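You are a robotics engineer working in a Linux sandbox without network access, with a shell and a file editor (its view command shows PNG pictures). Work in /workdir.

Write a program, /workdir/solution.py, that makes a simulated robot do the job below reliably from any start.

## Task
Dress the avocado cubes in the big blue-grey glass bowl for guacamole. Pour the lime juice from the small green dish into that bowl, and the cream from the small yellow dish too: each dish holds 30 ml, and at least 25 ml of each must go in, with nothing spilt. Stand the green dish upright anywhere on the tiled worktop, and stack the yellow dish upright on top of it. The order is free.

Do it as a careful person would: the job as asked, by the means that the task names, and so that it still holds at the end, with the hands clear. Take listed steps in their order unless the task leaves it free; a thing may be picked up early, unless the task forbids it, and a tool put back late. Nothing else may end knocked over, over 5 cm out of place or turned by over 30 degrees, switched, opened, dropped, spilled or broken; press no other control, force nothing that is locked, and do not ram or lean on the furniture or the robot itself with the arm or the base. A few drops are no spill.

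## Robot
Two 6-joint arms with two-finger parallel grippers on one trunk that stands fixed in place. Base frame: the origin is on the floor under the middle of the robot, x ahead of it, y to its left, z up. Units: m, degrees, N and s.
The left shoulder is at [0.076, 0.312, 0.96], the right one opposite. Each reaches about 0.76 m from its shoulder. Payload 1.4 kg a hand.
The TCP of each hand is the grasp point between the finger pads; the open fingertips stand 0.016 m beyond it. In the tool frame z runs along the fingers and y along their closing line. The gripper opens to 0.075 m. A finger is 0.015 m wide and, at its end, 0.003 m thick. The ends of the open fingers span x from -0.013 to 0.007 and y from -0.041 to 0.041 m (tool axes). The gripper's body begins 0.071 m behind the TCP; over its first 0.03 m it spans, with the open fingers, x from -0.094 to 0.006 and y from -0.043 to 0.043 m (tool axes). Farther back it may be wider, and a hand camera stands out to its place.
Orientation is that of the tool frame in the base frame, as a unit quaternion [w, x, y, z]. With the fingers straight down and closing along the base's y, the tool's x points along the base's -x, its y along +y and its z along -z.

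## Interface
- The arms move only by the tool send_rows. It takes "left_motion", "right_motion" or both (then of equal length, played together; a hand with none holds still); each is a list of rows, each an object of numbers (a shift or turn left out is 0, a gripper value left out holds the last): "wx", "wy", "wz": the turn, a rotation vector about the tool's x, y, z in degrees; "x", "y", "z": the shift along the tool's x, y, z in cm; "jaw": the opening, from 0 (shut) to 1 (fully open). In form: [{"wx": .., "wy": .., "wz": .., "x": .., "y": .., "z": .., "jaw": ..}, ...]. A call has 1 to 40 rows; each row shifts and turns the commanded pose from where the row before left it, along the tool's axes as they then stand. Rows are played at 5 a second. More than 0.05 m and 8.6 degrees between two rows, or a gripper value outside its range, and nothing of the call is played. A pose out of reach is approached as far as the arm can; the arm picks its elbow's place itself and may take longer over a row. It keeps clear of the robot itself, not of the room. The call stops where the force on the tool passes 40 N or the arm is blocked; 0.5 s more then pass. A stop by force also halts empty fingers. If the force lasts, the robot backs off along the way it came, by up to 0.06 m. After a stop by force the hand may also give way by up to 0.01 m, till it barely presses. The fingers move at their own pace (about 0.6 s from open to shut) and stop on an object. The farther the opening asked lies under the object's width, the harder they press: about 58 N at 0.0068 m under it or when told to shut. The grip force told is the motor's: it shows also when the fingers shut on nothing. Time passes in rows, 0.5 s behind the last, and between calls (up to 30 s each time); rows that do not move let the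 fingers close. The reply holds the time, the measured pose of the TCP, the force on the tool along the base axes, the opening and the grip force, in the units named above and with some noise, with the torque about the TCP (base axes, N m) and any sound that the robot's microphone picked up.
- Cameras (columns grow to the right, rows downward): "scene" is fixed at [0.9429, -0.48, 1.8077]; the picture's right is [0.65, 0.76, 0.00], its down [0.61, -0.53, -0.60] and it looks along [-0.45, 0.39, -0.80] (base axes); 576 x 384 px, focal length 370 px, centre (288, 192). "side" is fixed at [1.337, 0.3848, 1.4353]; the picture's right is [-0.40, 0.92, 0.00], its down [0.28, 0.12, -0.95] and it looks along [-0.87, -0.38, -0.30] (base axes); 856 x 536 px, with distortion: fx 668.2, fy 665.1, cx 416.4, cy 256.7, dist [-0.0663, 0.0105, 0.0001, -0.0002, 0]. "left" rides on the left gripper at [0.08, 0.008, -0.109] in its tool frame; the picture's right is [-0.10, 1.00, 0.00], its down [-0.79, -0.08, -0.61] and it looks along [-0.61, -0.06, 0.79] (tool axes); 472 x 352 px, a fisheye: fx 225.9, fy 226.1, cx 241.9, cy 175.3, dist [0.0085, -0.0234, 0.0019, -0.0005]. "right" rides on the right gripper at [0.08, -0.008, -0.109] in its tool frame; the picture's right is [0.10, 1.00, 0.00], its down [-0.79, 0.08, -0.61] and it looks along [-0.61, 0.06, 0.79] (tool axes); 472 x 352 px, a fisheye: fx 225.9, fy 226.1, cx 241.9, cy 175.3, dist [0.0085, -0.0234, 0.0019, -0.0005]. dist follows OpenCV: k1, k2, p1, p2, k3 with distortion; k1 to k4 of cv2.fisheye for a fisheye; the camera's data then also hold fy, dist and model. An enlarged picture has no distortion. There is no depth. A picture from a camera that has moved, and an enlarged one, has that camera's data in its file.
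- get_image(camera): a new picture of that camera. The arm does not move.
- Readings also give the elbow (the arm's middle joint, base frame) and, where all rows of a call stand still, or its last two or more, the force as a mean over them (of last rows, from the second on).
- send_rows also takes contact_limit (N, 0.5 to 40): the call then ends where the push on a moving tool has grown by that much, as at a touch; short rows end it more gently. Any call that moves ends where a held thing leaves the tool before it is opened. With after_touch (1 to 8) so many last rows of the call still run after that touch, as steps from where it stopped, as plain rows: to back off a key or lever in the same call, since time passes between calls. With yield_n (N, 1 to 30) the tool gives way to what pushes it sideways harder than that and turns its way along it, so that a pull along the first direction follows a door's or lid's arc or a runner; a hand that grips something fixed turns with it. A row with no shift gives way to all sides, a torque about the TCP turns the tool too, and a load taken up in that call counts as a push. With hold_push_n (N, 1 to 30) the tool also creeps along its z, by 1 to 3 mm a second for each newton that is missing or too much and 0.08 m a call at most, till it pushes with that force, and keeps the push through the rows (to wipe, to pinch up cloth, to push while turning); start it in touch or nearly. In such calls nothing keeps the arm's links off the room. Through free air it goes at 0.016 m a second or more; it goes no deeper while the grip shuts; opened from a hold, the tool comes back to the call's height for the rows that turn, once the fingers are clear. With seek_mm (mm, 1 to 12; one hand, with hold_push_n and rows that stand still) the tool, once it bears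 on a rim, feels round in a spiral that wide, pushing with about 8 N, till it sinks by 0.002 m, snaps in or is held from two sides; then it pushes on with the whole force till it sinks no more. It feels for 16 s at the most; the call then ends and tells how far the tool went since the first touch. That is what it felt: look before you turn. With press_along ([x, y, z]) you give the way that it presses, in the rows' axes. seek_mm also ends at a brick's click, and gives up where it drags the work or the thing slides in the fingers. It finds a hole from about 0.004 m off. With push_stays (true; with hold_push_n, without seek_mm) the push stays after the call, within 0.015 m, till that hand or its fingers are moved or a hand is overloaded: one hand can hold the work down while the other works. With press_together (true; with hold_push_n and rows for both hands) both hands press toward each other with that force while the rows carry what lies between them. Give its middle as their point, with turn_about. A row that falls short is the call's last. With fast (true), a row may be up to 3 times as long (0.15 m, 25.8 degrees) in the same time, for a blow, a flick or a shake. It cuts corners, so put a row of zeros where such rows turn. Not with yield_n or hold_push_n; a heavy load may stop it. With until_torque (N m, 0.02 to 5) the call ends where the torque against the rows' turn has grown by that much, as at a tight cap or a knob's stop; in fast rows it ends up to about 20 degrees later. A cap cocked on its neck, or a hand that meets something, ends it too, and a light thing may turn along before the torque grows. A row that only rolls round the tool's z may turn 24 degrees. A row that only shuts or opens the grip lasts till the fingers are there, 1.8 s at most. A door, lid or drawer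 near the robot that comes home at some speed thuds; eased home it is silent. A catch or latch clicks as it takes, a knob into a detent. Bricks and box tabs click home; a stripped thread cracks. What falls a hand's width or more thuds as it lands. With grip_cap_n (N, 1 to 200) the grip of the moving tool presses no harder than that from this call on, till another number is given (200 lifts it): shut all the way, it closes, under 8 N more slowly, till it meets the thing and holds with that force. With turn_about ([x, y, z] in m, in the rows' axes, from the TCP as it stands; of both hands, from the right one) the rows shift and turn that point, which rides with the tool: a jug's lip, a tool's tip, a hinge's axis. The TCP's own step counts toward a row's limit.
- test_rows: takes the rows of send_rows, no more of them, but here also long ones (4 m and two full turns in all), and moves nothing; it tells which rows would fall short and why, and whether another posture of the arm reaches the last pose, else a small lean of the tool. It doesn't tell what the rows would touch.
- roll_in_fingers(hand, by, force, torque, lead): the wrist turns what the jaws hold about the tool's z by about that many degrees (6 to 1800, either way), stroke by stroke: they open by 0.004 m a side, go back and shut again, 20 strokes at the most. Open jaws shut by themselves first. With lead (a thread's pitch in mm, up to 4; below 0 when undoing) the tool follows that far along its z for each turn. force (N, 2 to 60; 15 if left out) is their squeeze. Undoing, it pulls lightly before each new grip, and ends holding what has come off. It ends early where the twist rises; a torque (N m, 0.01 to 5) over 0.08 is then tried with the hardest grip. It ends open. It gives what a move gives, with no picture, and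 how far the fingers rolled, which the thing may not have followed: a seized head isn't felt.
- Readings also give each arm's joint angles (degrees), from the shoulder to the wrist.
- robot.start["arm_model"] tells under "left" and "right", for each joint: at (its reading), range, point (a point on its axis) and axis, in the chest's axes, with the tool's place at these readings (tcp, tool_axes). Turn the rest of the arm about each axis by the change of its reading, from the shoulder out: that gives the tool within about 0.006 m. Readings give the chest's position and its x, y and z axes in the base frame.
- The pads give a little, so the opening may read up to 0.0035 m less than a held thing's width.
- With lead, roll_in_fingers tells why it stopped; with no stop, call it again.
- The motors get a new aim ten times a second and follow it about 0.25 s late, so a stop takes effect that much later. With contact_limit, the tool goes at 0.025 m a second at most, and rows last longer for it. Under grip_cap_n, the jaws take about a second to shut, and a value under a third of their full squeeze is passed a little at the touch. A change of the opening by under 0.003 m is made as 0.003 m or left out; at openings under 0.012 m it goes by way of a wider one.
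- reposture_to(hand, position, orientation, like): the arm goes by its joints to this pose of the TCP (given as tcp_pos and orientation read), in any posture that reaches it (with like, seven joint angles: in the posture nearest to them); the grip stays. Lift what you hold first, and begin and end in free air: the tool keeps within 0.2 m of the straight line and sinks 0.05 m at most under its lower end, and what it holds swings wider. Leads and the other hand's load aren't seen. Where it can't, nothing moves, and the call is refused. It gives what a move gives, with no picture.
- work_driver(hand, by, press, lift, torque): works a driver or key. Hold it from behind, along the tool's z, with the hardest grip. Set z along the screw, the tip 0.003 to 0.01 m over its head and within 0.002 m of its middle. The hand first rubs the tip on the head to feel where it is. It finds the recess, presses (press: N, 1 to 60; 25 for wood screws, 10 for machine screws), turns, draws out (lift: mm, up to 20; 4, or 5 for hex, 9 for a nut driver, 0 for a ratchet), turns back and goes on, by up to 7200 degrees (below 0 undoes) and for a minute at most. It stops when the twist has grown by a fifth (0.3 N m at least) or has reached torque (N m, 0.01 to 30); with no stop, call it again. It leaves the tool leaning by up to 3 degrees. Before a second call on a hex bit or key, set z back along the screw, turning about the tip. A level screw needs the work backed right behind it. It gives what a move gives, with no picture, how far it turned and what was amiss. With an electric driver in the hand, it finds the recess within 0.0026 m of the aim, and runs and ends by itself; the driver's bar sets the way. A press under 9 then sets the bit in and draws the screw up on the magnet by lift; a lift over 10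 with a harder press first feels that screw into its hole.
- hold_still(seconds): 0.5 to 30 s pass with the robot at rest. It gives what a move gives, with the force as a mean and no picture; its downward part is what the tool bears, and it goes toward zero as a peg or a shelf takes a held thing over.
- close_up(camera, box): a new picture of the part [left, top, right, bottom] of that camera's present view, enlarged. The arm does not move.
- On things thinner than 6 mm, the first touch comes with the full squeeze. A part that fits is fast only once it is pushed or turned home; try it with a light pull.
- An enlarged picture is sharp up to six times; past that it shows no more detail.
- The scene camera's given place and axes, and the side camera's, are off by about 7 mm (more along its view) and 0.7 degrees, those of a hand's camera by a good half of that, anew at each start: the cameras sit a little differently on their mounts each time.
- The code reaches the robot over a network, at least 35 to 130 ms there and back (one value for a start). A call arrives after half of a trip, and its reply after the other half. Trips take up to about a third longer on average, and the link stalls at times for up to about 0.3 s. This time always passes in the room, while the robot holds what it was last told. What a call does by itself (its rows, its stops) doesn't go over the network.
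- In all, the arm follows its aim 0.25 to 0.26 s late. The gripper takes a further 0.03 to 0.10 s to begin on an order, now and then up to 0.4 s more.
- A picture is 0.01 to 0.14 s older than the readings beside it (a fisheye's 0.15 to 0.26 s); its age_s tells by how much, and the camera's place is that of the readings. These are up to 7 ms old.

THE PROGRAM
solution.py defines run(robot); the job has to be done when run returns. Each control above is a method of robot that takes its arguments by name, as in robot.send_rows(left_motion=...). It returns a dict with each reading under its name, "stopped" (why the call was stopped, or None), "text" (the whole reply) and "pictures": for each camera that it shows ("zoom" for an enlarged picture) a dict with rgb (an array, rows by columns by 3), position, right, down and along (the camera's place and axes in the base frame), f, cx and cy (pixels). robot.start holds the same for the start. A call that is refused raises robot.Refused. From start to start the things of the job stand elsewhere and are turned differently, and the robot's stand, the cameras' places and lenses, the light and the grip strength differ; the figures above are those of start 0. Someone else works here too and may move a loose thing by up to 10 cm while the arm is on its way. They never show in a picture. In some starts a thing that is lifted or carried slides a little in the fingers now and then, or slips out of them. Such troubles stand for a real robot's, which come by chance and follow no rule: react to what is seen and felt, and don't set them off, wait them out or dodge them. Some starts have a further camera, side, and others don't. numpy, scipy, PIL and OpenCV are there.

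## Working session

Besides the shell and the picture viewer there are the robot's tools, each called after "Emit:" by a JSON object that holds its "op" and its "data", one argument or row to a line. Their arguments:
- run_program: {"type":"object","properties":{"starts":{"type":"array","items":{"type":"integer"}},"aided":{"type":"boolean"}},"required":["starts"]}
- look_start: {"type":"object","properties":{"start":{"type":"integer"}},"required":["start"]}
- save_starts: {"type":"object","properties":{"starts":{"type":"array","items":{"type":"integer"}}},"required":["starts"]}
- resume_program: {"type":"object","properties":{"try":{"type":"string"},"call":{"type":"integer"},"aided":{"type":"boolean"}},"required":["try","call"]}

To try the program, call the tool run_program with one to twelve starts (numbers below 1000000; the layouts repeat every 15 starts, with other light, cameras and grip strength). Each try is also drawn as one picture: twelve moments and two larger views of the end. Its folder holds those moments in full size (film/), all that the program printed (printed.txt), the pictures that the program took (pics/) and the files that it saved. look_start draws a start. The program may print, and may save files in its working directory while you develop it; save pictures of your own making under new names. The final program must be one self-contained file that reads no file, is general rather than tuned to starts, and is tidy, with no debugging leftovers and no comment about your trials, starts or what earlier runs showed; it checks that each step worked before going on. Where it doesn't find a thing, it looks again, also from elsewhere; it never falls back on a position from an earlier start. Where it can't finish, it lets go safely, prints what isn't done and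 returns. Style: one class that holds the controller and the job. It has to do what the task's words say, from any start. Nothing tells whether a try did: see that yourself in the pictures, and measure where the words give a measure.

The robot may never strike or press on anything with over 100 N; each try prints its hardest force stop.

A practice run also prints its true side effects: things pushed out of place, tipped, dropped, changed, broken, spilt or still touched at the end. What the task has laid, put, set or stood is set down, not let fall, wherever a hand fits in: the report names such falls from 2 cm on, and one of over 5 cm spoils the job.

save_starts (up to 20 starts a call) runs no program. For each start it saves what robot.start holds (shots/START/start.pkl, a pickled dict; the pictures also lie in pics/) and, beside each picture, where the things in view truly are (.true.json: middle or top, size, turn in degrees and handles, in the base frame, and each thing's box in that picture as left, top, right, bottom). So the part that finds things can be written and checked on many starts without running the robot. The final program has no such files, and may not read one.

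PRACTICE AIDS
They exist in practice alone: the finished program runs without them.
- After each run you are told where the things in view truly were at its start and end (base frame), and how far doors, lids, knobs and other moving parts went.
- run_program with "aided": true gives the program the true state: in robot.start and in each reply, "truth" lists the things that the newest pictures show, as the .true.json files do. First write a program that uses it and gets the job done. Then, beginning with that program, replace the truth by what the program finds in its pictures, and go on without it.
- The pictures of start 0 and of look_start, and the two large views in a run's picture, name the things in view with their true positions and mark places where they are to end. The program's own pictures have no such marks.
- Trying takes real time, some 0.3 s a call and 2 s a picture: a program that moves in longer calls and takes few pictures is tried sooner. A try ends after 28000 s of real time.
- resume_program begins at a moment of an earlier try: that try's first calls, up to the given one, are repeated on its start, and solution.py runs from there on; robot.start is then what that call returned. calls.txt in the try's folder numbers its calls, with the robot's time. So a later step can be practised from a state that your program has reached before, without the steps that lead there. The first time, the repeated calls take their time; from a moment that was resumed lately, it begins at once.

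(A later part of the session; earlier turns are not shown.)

```bash
cd /workdir && cat mk.sh && sh mk.sh && wc -l sol.py dev.py solution.py && cat sol.py | sed -n 1,380p
```

```text
cat sol.py dev.py > solution.py
  804 sol.py
   59 dev.py
  863 solution.py
 1726 total
"""Pour the lime juice and the cream into the glass bowl, then stack the two dishes.

The right hand does it all. It pinches a dish by its side wall, leaning forward to reach it,
and its camera guides every step. Poses are 4 x 4 matrices; units are m and degrees.
"""
from collections import namedtuple

import numpy as np
from scipy import ndimage
from scipy.optimize import least_squares
from scipy.spatial.transform import Rotation

inv, norm = np.linalg.inv, np.linalg.norm
X, Y, UP = np.eye(3)

WORKTOP = 0.91
DISH_HEIGHT, DISH_RADIUS = 0.046, 0.0447
BOWL_HEIGHT, BOWL_RADIUS = 0.108, 0.1205
# A vessel's outline is a pile of discs about its middle: radius, bottom, top.
DISH = np.array([(0.041, -0.023, -0.02), (0.043, -0.021, 0.0145), (DISH_RADIUS, 0.0145, 0.021)])
BOWL = np.array([(r, z, z + 0.01) for r, z in zip(
    (0.06, 0.076, 0.086, 0.095, 0.1, 0.105, 0.108, 0.111, 0.113, 0.115),
    np.arange(-0.054, 0.04, 0.01))] + [(BOWL_RADIUS, 0.046, 0.053)])
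GLAZE = 0.0425, 0.0227                  # radius and height at which a dish's colour ends
# Doubt: by how many pixels the outline may be off. Least: the area that has to show, in radii squared.
Vessel = namedtuple("Vessel", "shape height radius doubt least")
VESSELS = {"green": Vessel(DISH, DISH_HEIGHT, DISH_RADIUS, 0.7, 0.8),
           "bowl": Vessel(BOWL, BOWL_HEIGHT, BOWL_RADIUS, 2.5, 0.8),
           "yellow": Vessel(DISH, DISH_HEIGHT, DISH_RADIUS, 0.7, 0.8),
           "white": Vessel(DISH, DISH_HEIGHT, DISH_RADIUS, 5.0, 2.0)}
COLOURED = ("green", "yellow")

# Balls that fill the hand with its jaws ajar and its camera: x, y, z, radius in the tool frame.
HAND = np.array([(x, side * y, z, r) for side in (-1, 1) for x, y, z, r in (
    (0.002, 0.017, 0.013, 0.004), (-0.001, 0.017, -0.002, 0.007), (-0.002, 0.02, -0.02, 0.01),
    (-0.005, 0.026, -0.045, 0.013), (-0.007, 0.032, -0.075, 0.016), (-0.045, 0.032, -0.075, 0.016),
    (-0.08, 0.032, -0.075, 0.016))] + [(-0.044, 0, -0.12, 0.035), (-0.044, 0, -0.17, 0.045),
                                       (0.045, -0.004, -0.11, 0.01), (0.08, -0.008, -0.109, 0.015)])
FINGERTIPS = np.array([(0.007, -0.039, 0.016), (0.007, 0.039, 0.016)])
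AJAR = 0.44
HANGING = np.array([0.0, 30, 90, 60, 90, 0])        # joint angles with the tool straight down
STIFFNESS = np.array([1.4, 1.4, 1.4, 0.17, 0.17, 0.17])     # N m a degree
FULL_WEIGHT, EMPTY_WEIGHT = 1.9, 1.6                # N

LOOKOUTS = ((0.37, -0.3, 1.14, 0, 50), (0.36, -0.48, 1.13, 20, 48), (0.38, -0.14, 1.16, -15, 45),
            (0.42, -0.3, 1.2, 0, 32), (0.36, -0.3, 1.16, 35, 45))   # x, y, z, heading, lean
APPROACH = ((0.035, 0.06), (0.012, 0.03), (0.0, 0.0))   # how far behind and above the grasp
SIGHT = 0.75                            # how far off a vessel is still recognised
POUR_ANGLES, EMPTY_ANGLE = (110, 104, 99), 95
TRIES = 6


class Setback(Exception):
    """A step did not work."""


def unit(v):
    return v / norm(v, axis=-1, keepdims=True)


def ramp(v, zero, one):
    return np.clip((v - zero) / (one - zero), 0, 1)


def grid(*values):
    """Every combination of the values, one to a row."""
    return np.stack(np.meshgrid(*values, indexing="ij"), -1).reshape(-1, len(values))


def turn(axis, degrees=1.0):
    vector = np.radians(degrees)[..., None] * np.asarray(axis, float)
    return Rotation.from_rotvec(vector.reshape(-1, 3)).as_matrix().reshape(vector.shape + (3,))


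def turn_vector(pose):
    return np.degrees(Rotation.from_matrix(pose[:3, :3]).as_rotvec())


def frame(axes, origin):
    pose = np.zeros(np.broadcast_shapes(np.shape(axes)[:-2], np.shape(origin)[:-1]) + (4, 4))
    pose[..., :3, :3], pose[..., :3, 3], pose[..., 3, 3] = axes, origin, 1
    return pose


def carry(poses, points):
    """Points of a frame, as seen from outside it."""
    return points @ np.swapaxes(poses[..., :3, :3], -1, -2) + poses[..., None, :3, 3]


def leaning(lean):
    return turn(Y, -np.asarray(lean)) @ np.diag([-1.0, 1, -1])


def between(start, end, step, angle):
    """Poses on the straight way from start to end, at most step and angle apart."""
    shift, twist = (end - start)[:3, 3], turn_vector(inv(start) @ end)
    count = int(max(norm(shift) / step, norm(twist) / angle)) + 1
    share = np.arange(1, count + 1) / count
    return frame(start[:3, :3] @ turn(twist, share), start[:3, 3] + share[:, None] * shift)


def inside(kind, state, rays, whole=False):
    """The angle by which each ray lies inside a vessel's outline, or that of its coloured wall.

    The state is the vessel's offset from the eye, followed by its axis.
    """
    offset, axis = state[:3], unit(state[3:])
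    rise = rays @ axis
    flat = np.sqrt(np.maximum(1 - rise ** 2, 1e-9))
    ahead = (rays @ offset - rise * (offset @ axis)) / flat ** 2
    miss = np.abs(rays @ np.cross(offset, axis)) / flat
    level = (ahead * rise - offset @ axis) * flat

    def climb(radius):
        return np.sqrt(np.maximum(radius ** 2 - miss ** 2, 0)) * rise

    depth = np.max([np.minimum(r - miss, np.abs(climb(r)) + np.minimum(level - low * flat, high * flat - level))
                    for r, low, high in VESSELS[kind].shape], 0)
    if kind in COLOURED and not whole:
        depth = np.minimum(depth, GLAZE[1] * flat - level + climb(GLAZE[0]))
    distance = rays @ offset
    return np.where(distance > 0, depth / np.maximum(distance, 0.02), -1)


class Cook:
    def __init__(self, robot):
        self.robot = robot
        self.reply = robot.start
        self.load_arm_model(robot.start)
        self.load_camera_model(robot.start["pictures"]["right"])
        self.goal = self.aim = self.reading()   # where the hand should read, and what is commanded
        self.trim = np.zeros(6)                 # joint offsets that make up for friction
        self.misread = np.eye(4)                # the true tool frame in the one that is read
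        self.places = {}                        # the middle of each vessel that stands
        self.spots = []                         # where a dish could stand on bare tiles
        self.held = None
        self.origin = None                      # where the held dish was picked up
        self.hold = np.eye(4)                   # the held dish in the tool frame
        self.weight = 0.0
        self.poured = set()

    # ---------------------------------------------------------------- the job

    def run(self):
        try:
            self.persist(self.get_ready)
            self.persist(self.serve, "green")
            self.persist(self.serve, "yellow")
            print("Done: both dishes are poured, and the yellow one stands on the green one.")
        except Setback:
            self.give_up()

    def persist(self, step, *args):
        for _ in range(TRIES):
            try:
                return step(*args)
            except Setback as trouble:
                print("Setback:", trouble)
                self.recover()
        raise Setback

    def get_ready(self):
        pose = self.wanted()
        self.line(frame(pose[:3, :3], np.maximum(pose[:3, 3], [-1, -1, WORKTOP + 0.1])), step=0.025)
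        self.line(self.lookout(0), step=0.03, jaw=1.0)
        self.calibrate_camera()

    def serve(self, kind):
        """Empty a dish into the bowl and stand it where it belongs."""
        self.survey(*{kind, "bowl", "green"} - {self.held})
        if not self.held:
            if self.finished(kind):
                return
            self.pick(kind)
        if kind not in self.poured:
            self.pour()
        if kind == "green":
            self.stand_on_worktop()
        else:
            self.stack()
        self.survey(kind, "green")
        if not self.finished(kind):
            raise Setback(f"the {kind} dish does not stand where it should")

    def finished(self, kind):
        if kind == "green" or kind not in self.poured:
            return kind in self.poured
        gap = self.places["yellow"] - self.places["green"]
        return gap[2] > DISH_HEIGHT / 2 and norm(gap[:2]) < 0.012

    def pick(self, kind):
        for _ in range(4):
            side, heading, lean, cost = self.plan_grasp(kind, self.places)
            if cost > 100:
                raise Setback(f"there is no way to take hold of the {kind} dish")
            place = self.places[kind]
            self.travel(self.grasp_pose(place, side, heading, lean, *APPROACH[0]), jaw=AJAR)
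            self.settle(0.005)
            self.expect(kind)
            if norm(self.places[kind] - place) < 0.025:
                break
        side, heading, lean, _ = self.plan_grasp(kind, self.places, near=(side, heading))
        for back, up in APPROACH[1:]:
            self.home_in(kind, lambda place: self.grasp_pose(place, side, heading, lean, back, up))
        self.hold = inv(self.where()) @ frame(turn(UP, heading), self.places[kind])
        self.grip(0.0)
        self.held = kind
        self.origin = np.r_[self.places.pop(kind)[:2], WORKTOP + DISH_HEIGHT / 2]
        self.check_hold()
        self.weight = EMPTY_WEIGHT if kind in self.poured else FULL_WEIGHT
        self.rise(0.02, 0.06)
        self.look()

    def home_in(self, kind, target):
        """Bring the hand to target(place), looking anew at the vessel after each move."""
        for _ in range(4):
            place = self.places[kind]
            self.line(target(place), step=0.008)
            self.settle(0.003)
            self.expect(kind)
            if norm(self.places[kind] - place) > 0.02:
                raise Setback(f"the {kind} dish has moved")
            miss = norm((target(self.places[kind]) - self.where())[:3, 3])
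            if miss < 0.004:
                return
        if miss > 0.008:
            raise Setback(f"the hand does not come to its place at the {kind} dish")

    def pour(self):
        for _ in range(4):
            place = self.places["bowl"]
            self.travel(self.way_to_pour()[0])
            self.expect("bowl")
            if norm(self.places["bowl"] - place) < 0.025:
                break
        else:
            raise Setback("the bowl is not under the dish")
        way = self.way_to_pour()
        self.line(way[0])
        self.settle(0.006)
        try:
            self.follow(way)
            self.settle(0.006)
            self.robot.hold_still(seconds=5)
            self.look([self.held])
            if (self.where() @ self.hold)[2, 2] < np.cos(np.radians(EMPTY_ANGLE)):
                self.poured.add(self.held)
                self.weight = EMPTY_WEIGHT
        finally:
            if self.held:
                reached = np.argmin(norm(way - self.where(), axis=(1, 2)))
                self.follow(way[reached::-1])
        if self.held not in self.poured:
            raise Setback("the dish was not tipped far enough to empty it")

    def way_to_pour(self):
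        way, cost = self.plan_pour()
        if cost > 100:
            self.stand_on_worktop()
            raise Setback("the dish cannot be tipped over the bowl with this hold")
        return way

    def stand_on_worktop(self):
        for _ in range(4):
            spot, heading = self.plan_spot()
            self.travel(self.raised(self.holding(spot, heading), 0.03, 0.07))
            self.look()
            heading, cost = self.plan_heading(spot)
            if cost < 30:
                break
        else:
            raise Setback(f"there is no room for the {self.held} dish")
        self.line(self.holding(spot + 0.02 * UP, heading), step=0.008)
        self.settle(0.003)
        self.look()
        self.set_down(spot, heading)

    def stack(self):
        for _ in range(4):
            place = self.places["green"] + DISH_HEIGHT * UP
            heading, cost = self.plan_heading(place, "green")
            if cost > 100:
                self.stand_on_worktop()
                raise Setback("the top of the green dish cannot be reached with this hold")
            self.travel(self.raised(self.holding(place, heading), 0.035, 0.04))
            self.settle(0.005)
            self.expect("green")
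            if norm((self.places["green"] - place)[:2]) < 0.025:
                break
        self.home_in("green", lambda green: self.holding(green + (DISH_HEIGHT + 0.014) * UP, heading))
        self.set_down(self.places["green"] + DISH_HEIGHT * UP, heading)

    def set_down(self, place, heading):
        """Lower the dish until what lies under it bears it, let go and rise."""
        pose = self.holding(place - 0.002 * UP, heading)
        self.line(pose, step=0.003)
        for self.weight in np.linspace(self.weight, 0, 4)[1:]:
            self.follow([pose])
        for _ in range(8):
            height = self.where()[2, 3]
            pose[2, 3] -= 0.004
            self.line(pose, step=0.003)
            if height - self.where()[2, 3] < 0.0015:
                break
        else:
            raise Setback("the dish finds nothing to stand on")
        self.let_go()
        self.rise(0.03, 0.06)

    def let_go(self):
        if self.held:
            self.places[self.held] = (self.where() @ self.hold)[:3, 3]
        self.held, self.weight, self.trim = None, 0.0, np.zeros(6)
        self.follow([self.where()])
        self.grip(AJAR)

    def recover(self):
        """Get the hand clear of whatever it was near."""
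        try:
            if not self.held:
                self.let_go()
            if self.where()[2, 3] < WORKTOP + 0.13:
                self.rise(0.02, 0.05)
        except Setback as trouble:
            print("Setback:", trouble)
        self.misread = np.eye(4)

    def give_up(self):
        try:
            if self.held:
                spot, heading = self.plan_spot()
                self.travel(self.holding(spot + 0.05 * UP, heading))
                self.set_down(spot, heading)
            self.travel(self.lookout(0))
        except Setback as trouble:
            print("Setback:", trouble)
        left = [f"pouring the {kind} dish" for kind in COLOURED if kind not in self.poured]
        print("Not done:", ", ".join(left + ["stacking the yellow dish on the green one"]))

    # ---------------------------------------------------------------- planning

    def lookout(self, number):
        *place, heading, lean = LOOKOUTS[number]
        if self.held:
            return frame(turn(UP, heading) @ self.hold[:3, :3].T, np.array(place) - 0.03 * UP)
        return frame(turn(UP, heading) @ leaning(lean), place)

    def holding(self, place, heading):
        """The tool's pose that holds the dish upright at this place."""
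        return frame(turn(UP, heading), place) @ inv(self.hold)

    @staticmethod
    def grasp_pose(place, side, heading, lean, back=0.0, up=0.0):
        """Jaws astride the dish's left (side 1) or right (-1) wall, their tips 22 mm under the rim."""
        tip = 0.016 * np.cos(np.radians(lean)) + 0.007 * np.sin(np.radians(lean))
        offset = np.stack(np.broadcast_arrays(0.002 - back, 0.039 * side, 0.001 + tip + up), -1)
        return frame(turn(UP, heading), place) @ frame(leaning(lean), offset)

    def cost(self, poses, places, wide=0.025, laden=False):
        """How near these tool poses come to the vessels, the worktop and the joints' ends.

        It is 0 with ample room, and over 100 where a pose will not do.
        """
        balls = HAND
        if laden:
            rim = carry(self.hold, (turn(UP, np.arange(0, 360, 30)) @ [0.04, 0, -0.018]))
            balls = np.vstack([HAND, np.c_[rim, np.full(len(rim), 0.005)]])
        points = carry(poses, balls[:, :3])
        gaps = [(points[..., :len(HAND), 2] - HAND[:, 3] - WORKTOP).min(-1) * wide / 0.02]
        for kind, place in places.items():
            out = norm(points[..., :2] - place[:2], axis=-1) - VESSELS[kind].radius
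            over = points[..., 2] - place[2] - VESSELS[kind].height / 2
            gap = np.where((out > 0) & (over > 0), np.hypot(out, over), np.maximum(out, over))
            gaps.append((gap - balls[:, 3]).min(-1))
        shares = [gap / wide for gap in gaps] + [self.joints(poses @ inv(self.misread))[1] / 20]
        return sum(10 * np.maximum(1 - share, 0) ** 2 + 100 * (share < 0) for share in shares)

    def plan_grasp(self, kind, places, near=None):
        """The side, heading and lean of the best grasp, and its cost."""
        sides, headings = (-1, 1), np.arange(-70, 71, 5)
```

```bash
cd /workdir && sed -n 380,800p sol.py; cat dev.py
```

```text
        sides, headings = (-1, 1), np.arange(-70, 71, 5)
        if near:
            sides, headings = near[:1], near[1] + np.arange(-6, 7, 3)
        side, heading, lean = grid(sides, headings, np.arange(53, 64, 1.5)).T
        others = {name: place for name, place in places.items() if name != kind}
        cost = np.max([self.cost(self.grasp_pose(places[kind], side, heading, lean, *stage), others)
                       for stage in APPROACH], 0)
        cost += 0.5 * (side > 0) + ((lean - 55) / 6) ** 2 + (heading / 45) ** 2
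        best = np.argmin(cost)
        return side[best], heading[best], lean[best], cost[best]

    def plan_heading(self, place, base=None):
        """The best heading for setting the held dish down at a place, and its cost."""
        heading = np.arange(-70, 71, 5)
        others = {name: at for name, at in self.places.items() if name != base}
        cost = np.max([self.cost(self.holding(place + up * UP, heading), others, laden=True)
                       for up in (0, 0.05)], 0) + (heading / 45) ** 2
        return heading[np.argmin(cost)], cost.min()

    def plan_spot(self):
        """A bare spot for the held dish that leaves room to take hold of the yellow one."""
        options = []
        for spot in [self.origin, *self.spots]:
            heading, cost = self.plan_heading(spot)
            if cost < 100 and self.held == "green" and "yellow" in self.places:
                cost += self.plan_grasp("yellow", {**self.places, "green": spot})[3] / 2
            room = min([norm((spot - at)[:2]) - VESSELS[name].radius - DISH_RADIUS
                        for name, at in self.places.items()] + [0.06])
            cost += 30 * (0.06 - room) + (norm(spot - self.origin) / 0.1) ** 2 + (max(spot[0] - 0.6, 0) / 0.05) ** 2
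            options.append((cost, spot, heading))
        cost, spot, heading = min(options, key=lambda option: option[0])
        if cost > 100:
            raise Setback("there is no free spot on the worktop")
        return spot, heading

    def plan_pour(self):
        """Tool poses that tip the held dish over the bowl, away from the fingers, and their cost."""
        side = -np.sign(self.hold[1, 3])
        bowl = self.places["bowl"]
        heading, skew, short, angle = grid(np.arange(-30, 81, 10), np.arange(-20, 31, 10),
                                           (0, 0.02, 0.04, 0.055), POUR_ANGLES).T
        hinge = turn(UP, heading + side * skew) @ X
        middle = (bowl + (BOWL_HEIGHT / 2 + 0.068) * UP - 0.02 * side * np.cross(hinge, UP)
                  - short[:, None] * self.outward(bowl))

        def way(share, pick=slice(None)):
            tipped = turn(hinge[pick], side * share * angle[pick]) @ turn(UP, heading[pick])
            return frame(tipped, middle[pick]) @ inv(self.hold)

        cost = np.max([self.cost(way(share), self.places) for share in np.linspace(0, 1, 9)], 0)
        cost += (short / 0.04) ** 2 + (skew / 30) ** 2 + ((POUR_ANGLES[0] - angle) / 5) ** 2
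        best = np.argmin(cost)
        return way(np.linspace(0, 1, 28), best), cost[best]

    def outward(self, place):
        return unit((place - self.pivots[0]) * [1, 1, 0])

    def raised(self, pose, back, up):
        return frame(pose[:3, :3], pose[:3, 3] - back * self.outward(pose[:3, 3]) + up * UP)

    # ---------------------------------------------------------------- seeing

    def load_camera_model(self, picture):
        self.focal = picture["f"]
        self.mount = inv(self.reading()) @ frame(
            np.transpose([picture["right"], picture["down"], picture["along"]]), picture["position"])
        rows, columns = np.indices(picture["rgb"].shape[:2]) + 0.5
        x = (columns - picture["cx"]) / self.focal
        y = (rows - picture["cy"]) / picture.get("fy", self.focal)
        angle, k = np.linspace(0, 1.2, 200), picture.get("dist", np.zeros(5))
        if picture.get("model") == "fisheye":
            radius = angle * np.polyval([*k[::-1], 1], angle ** 2)
        else:
            radius = np.tan(angle) * np.polyval([k[4], k[1], k[0], 1], np.tan(angle) ** 2)
        off = np.hypot(x, y) + 1e-9
        angle = np.interp(off, np.maximum.accumulate(radius), angle)
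        self.rays = np.stack([np.sin(angle) * x / off, np.sin(angle) * y / off, np.cos(angle)], -1)
        self.tile = None

    def photograph(self):
        self.reply = self.robot.hold_still(seconds=0.5)
        if self.held:
            self.check_hold()
        picture = self.robot.get_image(camera="right")["pictures"]["right"]
        return ndimage.gaussian_filter(picture["rgb"].astype(float), (0.7, 0.7, 0))

    def calibrate_camera(self):
        """Find the camera's true place on the hand from the open fingertips."""
        grey, rays = self.photograph().mean(-1), self.rays @ self.mount[:3, :3].T
        eye, across = self.mount[:3, 3], []
        for tip in FINGERTIPS:
            toward, root = unit(tip - eye), unit(tip - [0.01, 0, 0.022] - eye)
            near = rays @ unit(toward + root) > np.cos(0.16)
            blobs, count = ndimage.label(near & (grey < np.percentile(grey[near], (3, 80)).mean()))
            finger = rays[blobs == 1 + np.argmax(np.bincount(blobs.ravel(), minlength=2)[1:])]
            if not count:
                return
            ray = unit(finger[np.argsort(finger @ (root - toward))[:4]].mean(0))
            across.append(np.eye(3) - np.outer(ray, ray))
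        found = np.linalg.solve(sum(across), sum(m @ tip for m, tip in zip(across, FINGERTIPS)))
        if norm(found - eye) < 0.016:
            self.mount[:3, 3] = found

    def survey(self, *kinds):
        """Look over the worktop, from one place after another, until these vessels are seen."""
        missing = set(kinds)
        for number in range(len(LOOKOUTS)):
            self.travel(self.lookout(number))
            missing -= self.look(VESSELS, map_spots=not self.held)
            if not missing and (self.places.keys() | {self.held} >= VESSELS.keys() or number >= 2):
                return
        if missing:
            raise Setback("cannot find: " + ", ".join(sorted(missing)))

    def expect(self, kind):
        if kind not in self.look() and kind not in self.look():
            raise Setback(f"the {kind} vessel is not in sight")

    def look(self, kinds=("green", "bowl", "yellow"), map_spots=False):
        """Take a picture, update the hold and the places from it, and name the standing vessels seen."""
        image = self.photograph()
        camera = self.where() @ self.mount
        eye, rays = camera[:3, 3], self.rays @ camera[:3, :3].T
        tints, clear = self.tints(image, eye, rays)
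        found, bare = {}, tints["tile"]
        for kind in sorted(kinds, key=lambda name: (name != self.held, name == "white",
                                                    norm(self.places.get(name, 9) - eye))):
            # Through the glass anything may show, so only the tiles tell firmly against the bowl.
            weights = clear * np.where(tints["tile"] | (tints[kind] > 0.3) | (kind != "bowl"), 1, 0.4)
            fits = [self.fit_colour(kind, guess, rays, tints[kind], weights)
                    for guess in self.guesses(kind, tints[kind] * clear, eye, rays)]
            fits = [fit for fit in fits if fit[1] > 0.7 and self.plausible(kind, fit[0], eye)]
            if not fits:
                continue
            rough, match = max(fits, key=lambda fit: fit[1])
            state, firmness = self.fit_edges(kind, rough, rays, image, clear)
            if self.plausible(kind, state, eye):
                found[kind] = state, firmness, match
                hidden = inside(kind, state, rays, whole=True) > -2 / self.focal
                clear, bare = clear & ~hidden, bare | hidden & (kind == "green")
        if self.held:
            self.update_hold(found.pop(self.held, None), eye)
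        self.level(found, eye)
        if map_spots:
            self.map_spots(bare)
        return set(found)

    def tints(self, image, eye, rays):
        """How much each pixel looks like each vessel and like the tiles, and which pixels count."""
        if self.tile is None:
            ground = eye + rays * ((WORKTOP - eye[2]) / np.minimum(rays[..., 2:], -1e-6))
            self.tile = np.median(image[norm(ground - [0.72, -0.4, WORKTOP], axis=-1) < 0.22], 0)
        r, g, b = np.moveaxis(image / self.tile, -1, 0)
        blue, green = (b - r) / (b + r + 0.1), (g - r) / (g + r + 0.1)
        cool = ndimage.gaussian_filter(np.maximum(blue, 1.5 * green), 0.8)
        tints = {"green": ramp(green, 0.08, 0.22),
                 "yellow": ramp(blue, -0.15, -0.45) * ramp(r, 0.15, 0.3) * ramp(green, -0.2, -0.12),
                 "white": ramp(blue, 0.04, 0.12) * ramp(r, 0.3, 0.45),
                 "bowl": ramp(cool, 0.02, 0.08) * ramp(r, 0.85, 0.65) * ramp(green, 0.25, 0.18),
                 "tile": (np.abs(blue) < 0.09) & (np.abs(green) < 0.05) & (r > 0.4)}
        black, _ = ndimage.label(ndimage.gaussian_filter(np.max([r, g, b], 0), 1.5) < 0.09)
        corners = black[[0, 0, -1, -1], [0, -1, 0, -1]]
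        return tints, ~ndimage.binary_dilation(np.isin(black, corners[corners > 0]), iterations=3) & ~self.fingers()

    def fingers(self):
        """The pixels that the fingers fill."""
        rays = self.rays @ self.mount[:3, :3].T
        _, y, z = np.moveaxis(self.mount[:3, 3] - rays * self.mount[0, 3] / np.minimum(rays[..., :1], -1e-6), -1, 0)
        out = np.abs(y) - self.reply["right_width"] / 2
        return (z < 0.029) & (out > -0.004) & (out < 0.013 - 0.33 * z)

    def guesses(self, kind, tint, eye, rays):
        """States to start a vessel's fit from: where it was last, and at the patches of its colour."""
        if kind == self.held:
            dish = self.where() @ self.hold
            return [np.r_[dish[:3, 3] - eye, dish[:3, 2]]]
        offsets = [self.places[kind] - eye] if kind in self.places else []
        patches, _ = ndimage.label(ndimage.binary_opening((tint > 0.5) & (rays[..., 2] < -0.03), iterations=2))
        sizes = np.bincount(patches.ravel())[1:]
        for patch in [i + 1 for i in np.argsort(-sizes)[:5] if sizes[i] > 60]:
            ray = rays[patches == patch].mean(0)
            offset = ray * (WORKTOP + VESSELS[kind].height / 2 - eye[2]) / ray[2]
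            offsets.append(offset + 0.034 * (kind in COLOURED) * unit(ray * [1, 1, 0]))
        return [np.r_[offset, UP] for offset in offsets if norm(offset) < SIGHT]

    def apparent_size(self, kind, state):
        """A vessel's radius in the picture, in pixels."""
        radius = np.hypot(VESSELS[kind].radius, VESSELS[kind].height / 2)
        return self.focal * np.arcsin(min(radius / norm(state[:3]), 0.9))

    def fit(self, kind, state, rays, shares, weights, blur, stiffness):
        """Shift and tilt a vessel until it covers these shares of the rays' pixels."""
        def misfit(x):
            cover = 0.5 + 0.5 * np.tanh(inside(kind, x, rays) * self.focal / blur)
            return np.r_[(cover - shares) * weights, (x[3:] - unit(state[3:])) * stiffness]

        return least_squares(misfit, state, method="lm", x_scale=[0.002] * 3 + [0.03] * 3,
                             max_nfev=150, xtol=1e-3, ftol=1e-4)

    def fit_colour(self, kind, state, rays, tint, weights):
        """Move a vessel onto its colour. Gives its state and how well it matches, from 0 to 1."""
        for blur in (4, 1.5):
            size = self.apparent_size(kind, state)
            stride = max(1, round(size * blur / 60))
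            some = np.s_[::stride, ::stride]
            near = (weights[some] > 0) & (rays[some] @ unit(state[:3]) > np.cos((1.1 * size + 3 * blur) / self.focal))
            lines, colour, weight = rays[some][near], tint[some][near], weights[some][near]
            if colour.sum() < 30:
                return state, 0.0
            state = self.fit(kind, state, lines, colour, weight * stride, blur, 2 * size).x
        covered, coloured = inside(kind, state, lines) > 0, colour > 0.5
        overlap = weight ** 2 @ (covered & coloured) / max(weight ** 2 @ (covered | coloured), 1)
        return state, overlap * min(1, np.sqrt(covered.sum() / VESSELS[kind].least) * stride / size)

    def fit_edges(self, kind, state, rays, image, counted):
        """Set a vessel's outline where the colour just inside it gives way to the colour just outside.

        Gives its state, and a matrix that weighs how far a change of the state is at odds with the picture.
        """
        def colour_at(band):
            band = (band & counted)[..., None].astype(float)
            amount = ndimage.gaussian_filter(band, (4, 4, 0))
            return ndimage.gaussian_filter(image * band, (4, 4, 0)) / (amount + 1e-9), amount[..., 0] > 0.01

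        image = image / self.tile
        image = image - 0.75 * image.mean(-1, keepdims=True)       # shadows count for less than hue
        for _ in range(3):
            depth = inside(kind, state, rays) * self.focal
            (own, has_own), (other, has_other) = (colour_at(np.abs(depth - at) < 1.5) for at in (3, -4))
            near = counted & has_own & has_other & (np.abs(depth) < 4)
            if near.sum() < 50:
                return state, np.zeros((6, 6))
            step = (own - other)[near]
            shares = np.clip(((image - other)[near] * step).sum(1) / (norm(step, axis=1) ** 2 + 1e-9), 0, 1)
            weights = ramp(norm(step, axis=1), 0.03, 0.25)
            fit = self.fit(kind, state, rays[near], shares, weights, 1.3, 10)
            state = np.r_[fit.x[:3], unit(fit.x[3:])]
        return state, np.linalg.qr(fit.jac[:-3], "r") * 2.5 / VESSELS[kind].doubt / self.apparent_size(kind, state) ** 0.5

    def standing_height(self, kind, state, found):
        """The height of a vessel's middle, on the worktop or on the green dish."""
        stacked = kind == "yellow" and "green" in found and norm((state - found["green"][0])[:2]) < 0.06
        return WORKTOP + VESSELS[kind].height / 2 + DISH_HEIGHT * stacked

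    def plausible(self, kind, state, eye):
        """Whether a vessel can be like this: in the fingers, or upright at the height of the worktop."""
        place, distance = eye + state[:3], norm(state[:3])
        if kind == self.held:
            return norm(place - self.where()[:3, 3]) < 0.07
        if kind == "white" and any(norm((place - at)[:2]) < VESSELS[name].radius + 0.025
                                   for name, at in self.places.items() if name != kind):
            return False
        high, slack = place[2] - WORKTOP - VESSELS[kind].height / 2, 0.015 + 0.12 * distance
        return (0.07 < distance < SIGHT and unit(state[3:])[2] > 0.975
                and -slack < high < slack + DISH_HEIGHT * (kind == "yellow"))

    def update_hold(self, sighting, eye):
        if sighting is None:
            raise Setback(f"the {self.held} dish is not seen in the hand")
        pose, middle, axis = self.where(), eye + sighting[0][:3], sighting[0][3:]
        ahead = unit(np.cross(pose[:3, 1], axis))
        self.hold = inv(pose) @ frame(np.transpose([ahead, np.cross(axis, ahead), axis]), middle)

    def level(self, found, eye):
        """Find the vessels' places, and the hand's tilt and height at which they stand upright on the worktop."""
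        if not found:
            return
        wrist = carry(self.where(), self.wrist[None])[0]
        so_far = self.where() @ inv(self.reading())
        so_far = np.r_[turn_vector(so_far)[:2], wrist[2] - carry(self.reading(), self.wrist[None])[0, 2]]
        heights = [self.standing_height(kind, fit[0], found) for kind, fit in found.items()]

        def corrected(x):
            tilt = turn([x[0], x[1], 0])
            return frame(tilt, wrist - tilt @ wrist + x[2] * UP), np.c_[x[3:].reshape(-1, 2), heights]

        def misfit(x):
            change, places = corrected(x)
            odds = np.array([firmness @ (np.r_[place - eye, change[2, :3]] - state)
                             for place, (state, firmness, _) in zip(carry(inv(change), places), found.values())])
            odds /= (1 + (odds ** 2).sum(1, keepdims=True) / 4) ** 0.3
            return np.r_[x[:3] / [2.5, 2.5, 0.008], (x[:3] + so_far) / [4, 4, 0.012], np.ravel(odds)]

        first = np.r_[0, 0, 0, np.ravel([(eye + fit[0][:3])[:2] for fit in found.values()])]
        change, places = corrected(least_squares(misfit, first, x_scale=[1, 1] + [0.003] * (len(first) - 2)).x)
        self.misread = inv(self.reading()) @ change @ self.where()
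        self.places.update(zip(found, places))

    def map_spots(self, bare):
        """Note the spots round which the picture shows nothing but tiles."""
        camera = self.where() @ self.mount
        rays = self.rays @ camera[:3, :3].T
        ground = camera[:3, 3] + rays * ((WORKTOP - camera[2, 3]) / np.minimum(rays[..., 2:], -1e-6))
        close = norm(ground - [0.6, -0.3, WORKTOP], axis=-1) < 0.45
        ground, bare, self.spots = ground[close], bare[close], []
        for spot in grid(np.arange(0.5, 0.71, 0.025), np.arange(-0.55, 0.01, 0.025), [WORKTOP]):
            away = norm(ground - spot, axis=1)
            if away.min() < 0.01 and bare[away < 0.068].mean() > 0.98:
                self.spots.append(spot + DISH_HEIGHT / 2 * UP)

    # ---------------------------------------------------------------- moving

    def load_arm_model(self, start):
        model, chest = start["arm_model"]["right"], np.array(start["chest position"])
        used = np.any(model["axis"], axis=1)
        self.limits = np.array(model["range"])[used]
        self.rest, self.axes = np.array(model["at"])[used], unit(np.array(model["axis"])[used])
        self.pivots = np.array(model["point"])[used] + chest
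        self.tool = frame(Rotation.from_matrix(np.transpose(model["tool_axes"])).as_matrix(), model["tcp"] + chest)
        self.tool, self.pivots, self.axes = self.forward(HANGING)
        self.rest = HANGING
        self.wrist = carry(inv(self.tool), np.array([[*self.pivots[5, :2], self.pivots[4, 2]]]))[0]

    def forward(self, angles):
        """The tool's pose at these joint angles, and each joint's place and axis."""
        pose, pivots, axes = np.eye(4), [], []
        for pivot, axis, angle in zip(self.pivots, self.axes, angles - self.rest):
            pivots.append(pose[:3, :3] @ pivot + pose[:3, 3])
            axes.append(pose[:3, :3] @ axis)
            rotation = turn(axis, angle)
            pose = pose @ frame(rotation, pivot - rotation @ pivot)
        return pose @ self.tool, np.array(pivots), np.array(axes)

    def joints(self, poses):
        """Joint angles for tool poses, and the least room to a joint's end (degrees) or to full stretch (mm)."""
        wrist = carry(poses, self.wrist[None])[..., 0, :] - self.pivots[0]
        pan = np.arctan2(wrist[..., 1], wrist[..., 0])
        hand = turn(UP, -np.degrees(pan)) @ poses[..., :3, :3] @ self.tool[:3, :3].T
        pitch = np.arctan2(hand[..., 0, 2], hand[..., 2, 2])
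        swing = np.arcsin(np.clip(hand[..., 1, 2], -1, 1))
        roll = -np.arctan2(hand[..., 1, 0], hand[..., 1, 1])
        # The links in the arm's plane, as complex numbers: height + i reach.
        chain = np.vstack([self.pivots[:4], carry(self.tool, self.wrist[None])])
        stub, upper, fore, neck = np.diff(chain[:, 2] + 1j * chain[:, 0])
        span = wrist[..., 2] + 1j * norm(wrist[..., :2], axis=-1) - stub - neck * np.exp(1j * pitch)
        cosine = (abs(span) ** 2 - abs(upper) ** 2 - abs(fore) ** 2) / (2 * abs(upper * fore))
        bend = np.arccos(np.clip(cosine, -1, 0.993)) - np.angle(fore / upper)
        lift = np.angle(span / (upper + fore * np.exp(1j * bend)))
        angles = HANGING + np.degrees(np.stack([pan, lift, bend, pitch - lift - bend, swing, roll], -1))
        middle = self.limits.mean(1)
        angles = (angles - middle + 180) % 360 - 180 + middle
        room = (self.limits[:, 1] - middle - np.abs(angles - middle)).min(-1)
        return angles, np.minimum(room, 1000 * (abs(upper) + abs(fore) - abs(span)))

    def reading(self):
        w, x, y, z = self.reply["right_orientation"]
        return frame(Rotation.from_quat([x, y, z, w]).as_matrix(), self.reply["right_tcp_pos"])

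    def where(self):
        return self.reading() @ self.misread

    def wanted(self):
        return self.goal @ self.misread

    def braced(self, pose):
        """The command that brings the soft arm to this pose under the dish's weight."""
        angles = self.joints(pose)[0]
        _, pivots, axes = self.forward(angles)
        torque = self.weight * np.cross(axes, (pose @ self.hold)[:3, 3] - pivots) @ UP
        angles = angles + torque / STIFFNESS + self.trim
        return self.forward(np.clip(angles, self.limits[:, 0] + 1, self.limits[:, 1] - 1))[0]

    def follow(self, poses, jaw=None):
        rows = []
        for pose in poses:
            self.goal = pose @ inv(self.misread)
            for aim in between(self.aim, self.braced(self.goal), 0.045, 8):
                step = inv(self.aim) @ aim
                rows.append(dict(zip(("x", "y", "z", "wx", "wy", "wz"),
                                     np.r_[100 * step[:3, 3], turn_vector(step)].tolist())))
                self.aim = aim
        if jaw is not None:
            rows[0]["jaw"] = jaw
        for first in range(0, len(rows), 40):
            try:
                self.reply = self.robot.send_rows(right_motion=rows[first:first + 40])
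                trouble = self.reply["stopped"]
            except self.robot.Refused as refusal:
                trouble = str(refusal)
            if trouble or "out of reach" in self.reply["text"]:
                self.goal = self.aim = self.reading()
                self.trim = np.zeros(6)
            if self.held:
                self.check_hold()
            if trouble:
                raise Setback(f"the move was stopped: {trouble}")

    def line(self, pose, step=0.015, jaw=None):
        self.follow([*between(self.wanted(), pose, step, 250 * step), pose], jaw)

    def rise(self, back, up):
        self.line(self.raised(self.wanted(), back, up), step=0.01)

    def travel(self, end, jaw=None):
        """Go to a pose by the way that keeps clearest of everything."""
        start, step = self.wanted(), 0.018 if self.held else 0.03
        lifts = [(0, 0), (0, 0.04), (0.04, 0.04), (0.02, 0.09), (0.07, 0.09), (0.1, 0.14)]
        ways = []
        for first, last in grid(range(len(lifts)), range(len(lifts))):
            stops = [start, self.raised(start, *lifts[first]), self.raised(end, *lifts[last]), end]
            ways.append(np.concatenate([between(a, b, step, 6) for a, b in zip(stops, stops[1:])]))
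        costs = [self.cost(way, self.places, 0.04, bool(self.held)).sum() + len(way) / 2 for way in ways]
        self.trim = np.zeros(6)
        self.follow(ways[np.argmin(costs)], jaw)

    def settle(self, tolerance):
        """Lead the joints on until friction no longer keeps the hand from its goal."""
        for _ in range(4):
            if norm((self.goal - self.reading())[:3, 3]) < tolerance:
                return
            self.trim = np.clip(self.trim + 0.7 * (self.joints(self.goal)[0] - self.joints(self.reading())[0]), -5, 5)
            self.follow([self.wanted()] * 2)

    def grip(self, jaw):
        self.follow([self.wanted()] * 5, jaw)

    def check_hold(self):
        if not 0.002 < self.reply["right_width"] < 0.02:
            kind, self.held, self.weight = self.held, None, 0.0
            self.places[kind] = np.r_[(self.where() @ self.hold)[:2, 3], WORKTOP + DISH_HEIGHT / 2]
            raise Setback(f"the {kind} dish is not in the fingers")


# ======================= development wrapper =======================
import pickle, time as _time, traceback, sys as _sys
class Spy:
    def __init__(s, robot):
        s.robot, s.start, s.Refused, s.log, s.lines = robot, robot.start, robot.Refused, [], []
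        s.n = 0
    def say(s, *a): s.lines.append(' '.join(map(str, a)))
    def tag(s):
        f, names = _sys._getframe(), []
        while f:
            if f.f_code.co_name in Cook.__dict__ and f.f_code.co_name not in ('run', 'persist', 'serve', 'photograph', 'follow', 'look', 'expect'): names.append(f.f_code.co_name)
            f = f.f_back
        return '/'.join(names[::-1])
    def truth(s, r):
        return {k: t for t in r.get('truth') or [] for k, n in (('green', 'lime'), ('yellow', 'cilantro'), ('bowl', 'bowl'), ('white', 'onion')) if n in t['name']}
    def send_rows(s, **kw):
        r = s.robot.send_rows(**kw); s.n += 1; c = s.cook; c.reply = r
        extra = [l for l in r['text'].split('\n') if not l.startswith(('left_', 'right_', 'time', 'chest', 'right joints allow', 'truth'))]
        th = s.truth(r)
        s.say('#%d t%.1f' % (s.n, r['time']), s.tag(), 'n%d' % len(kw['right_motion']), 'at', c.where()[:3, 3].round(3), 'err', ((c.reading() - c.goal)[:3, 3] * 1000).round(), 'w', r['right_width'],
              *(['%s %s t%s' % (c.held[0], th[c.held]['centre'], th[c.held].get('tilt'))] if c.held in th else []), r['stopped'] or '', extra or '')
        s.log.append(dict(kind='move', n=s.n, r=r, goal=c.goal, aim=c.aim, tag=s.tag(), held=c.held))
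        return r
    def hold_still(s, **kw):
        s.n += 1
        return s.robot.hold_still(**kw)
    def get_image(s, camera):
        r = s.robot.get_image(camera=camera); s.n += 1; c = s.cook
        state = {k: pickle.loads(pickle.dumps(getattr(c, k))) for k in ('misread', 'places', 'held', 'hold', 'mount', 'tile', 'origin')}
        s.log.append(dict(kind='pic', n=s.n, tag=s.tag(), r=c.reply, pic=r['pictures'][camera], truth=r.get('truth'), state=state))
        s.th = s.truth(r)
        return r
def run(robot):
    np.set_printoptions(suppress=True, linewidth=200)
    spy = Spy(robot); c = spy.cook = Cook(spy); lv = c.level
    def level(found, eye):
        lv(found, eye); seen = set(found)
        def err(k, p): return ((p - spy.th[k]['centre']) * 1000).round() if k in spy.th else p.round(3)
        held = ''; spy.log[-1]['after'] = dict(places={k: c.places[k].copy() for k in seen}, match={k: f[2] for k, f in found.items()}, hold=c.hold.copy(), misread=c.misread.copy())
        if c.held: held = 'HOLD %s lean %.1f roll %.1f e%s' % ((c.hold[:3, 3] * 1000).round(1), np.degrees(np.arctan2(-c.hold[0, 2], -c.hold[2, 2])), np.degrees(c.hold[1, 2]), err(c.held, (c.where() @ c.hold)[:3, 3]))
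        spy.say('#%d   LOOK' % spy.n, spy.tag(), *['%s%s %.2f' % (k[0], err(k, c.places[k]) if k in seen else 'X', f[2]) for k, f in found.items()], 'mis', turn_vector(c.misread).round(1), (c.misread[:3, 3] * 1000).round(), held)
    c.level = level
    for name in ('plan_grasp', 'plan_spot', 'plan_pour', 'recover'):
        def wrap(f, name=name):
            def g(*a, **k):
                t = _time.process_time(); out = f(*a, **k)
                if name == 'plan_pour': res = out; out = res[0]; spy.say('   PLAN pour', 'room %.0f' % c.joints(out)[1].min(), c.joints(out[-1])[0].round(), 'tilt %.0f' % np.degrees(np.arccos((out[-1] @ c.hold)[2, 2])), ((out[0] @ c.hold)[:3, 3] - c.places['bowl']).round(3), 'cost %.1f' % res[1]); out = res
                elif 'plan_spot' not in spy.tag() or name == 'plan_spot': spy.say('   PLAN', name, out and [np.round(o, 3).tolist() for o in out], '%.1fs' % (_time.process_time() - t))
                return out
            return g
        setattr(c, name, wrap(getattr(c, name)))
    try:
        c.run()
    except Exception:
        spy.say(traceback.format_exc()); print(traceback.format_exc()[-400:])
    finally:
        pickle.dump(spy.log, open('log.pkl', 'wb')); open('trace.txt', 'w').write('\n'.join(spy.lines) + '\n')
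```

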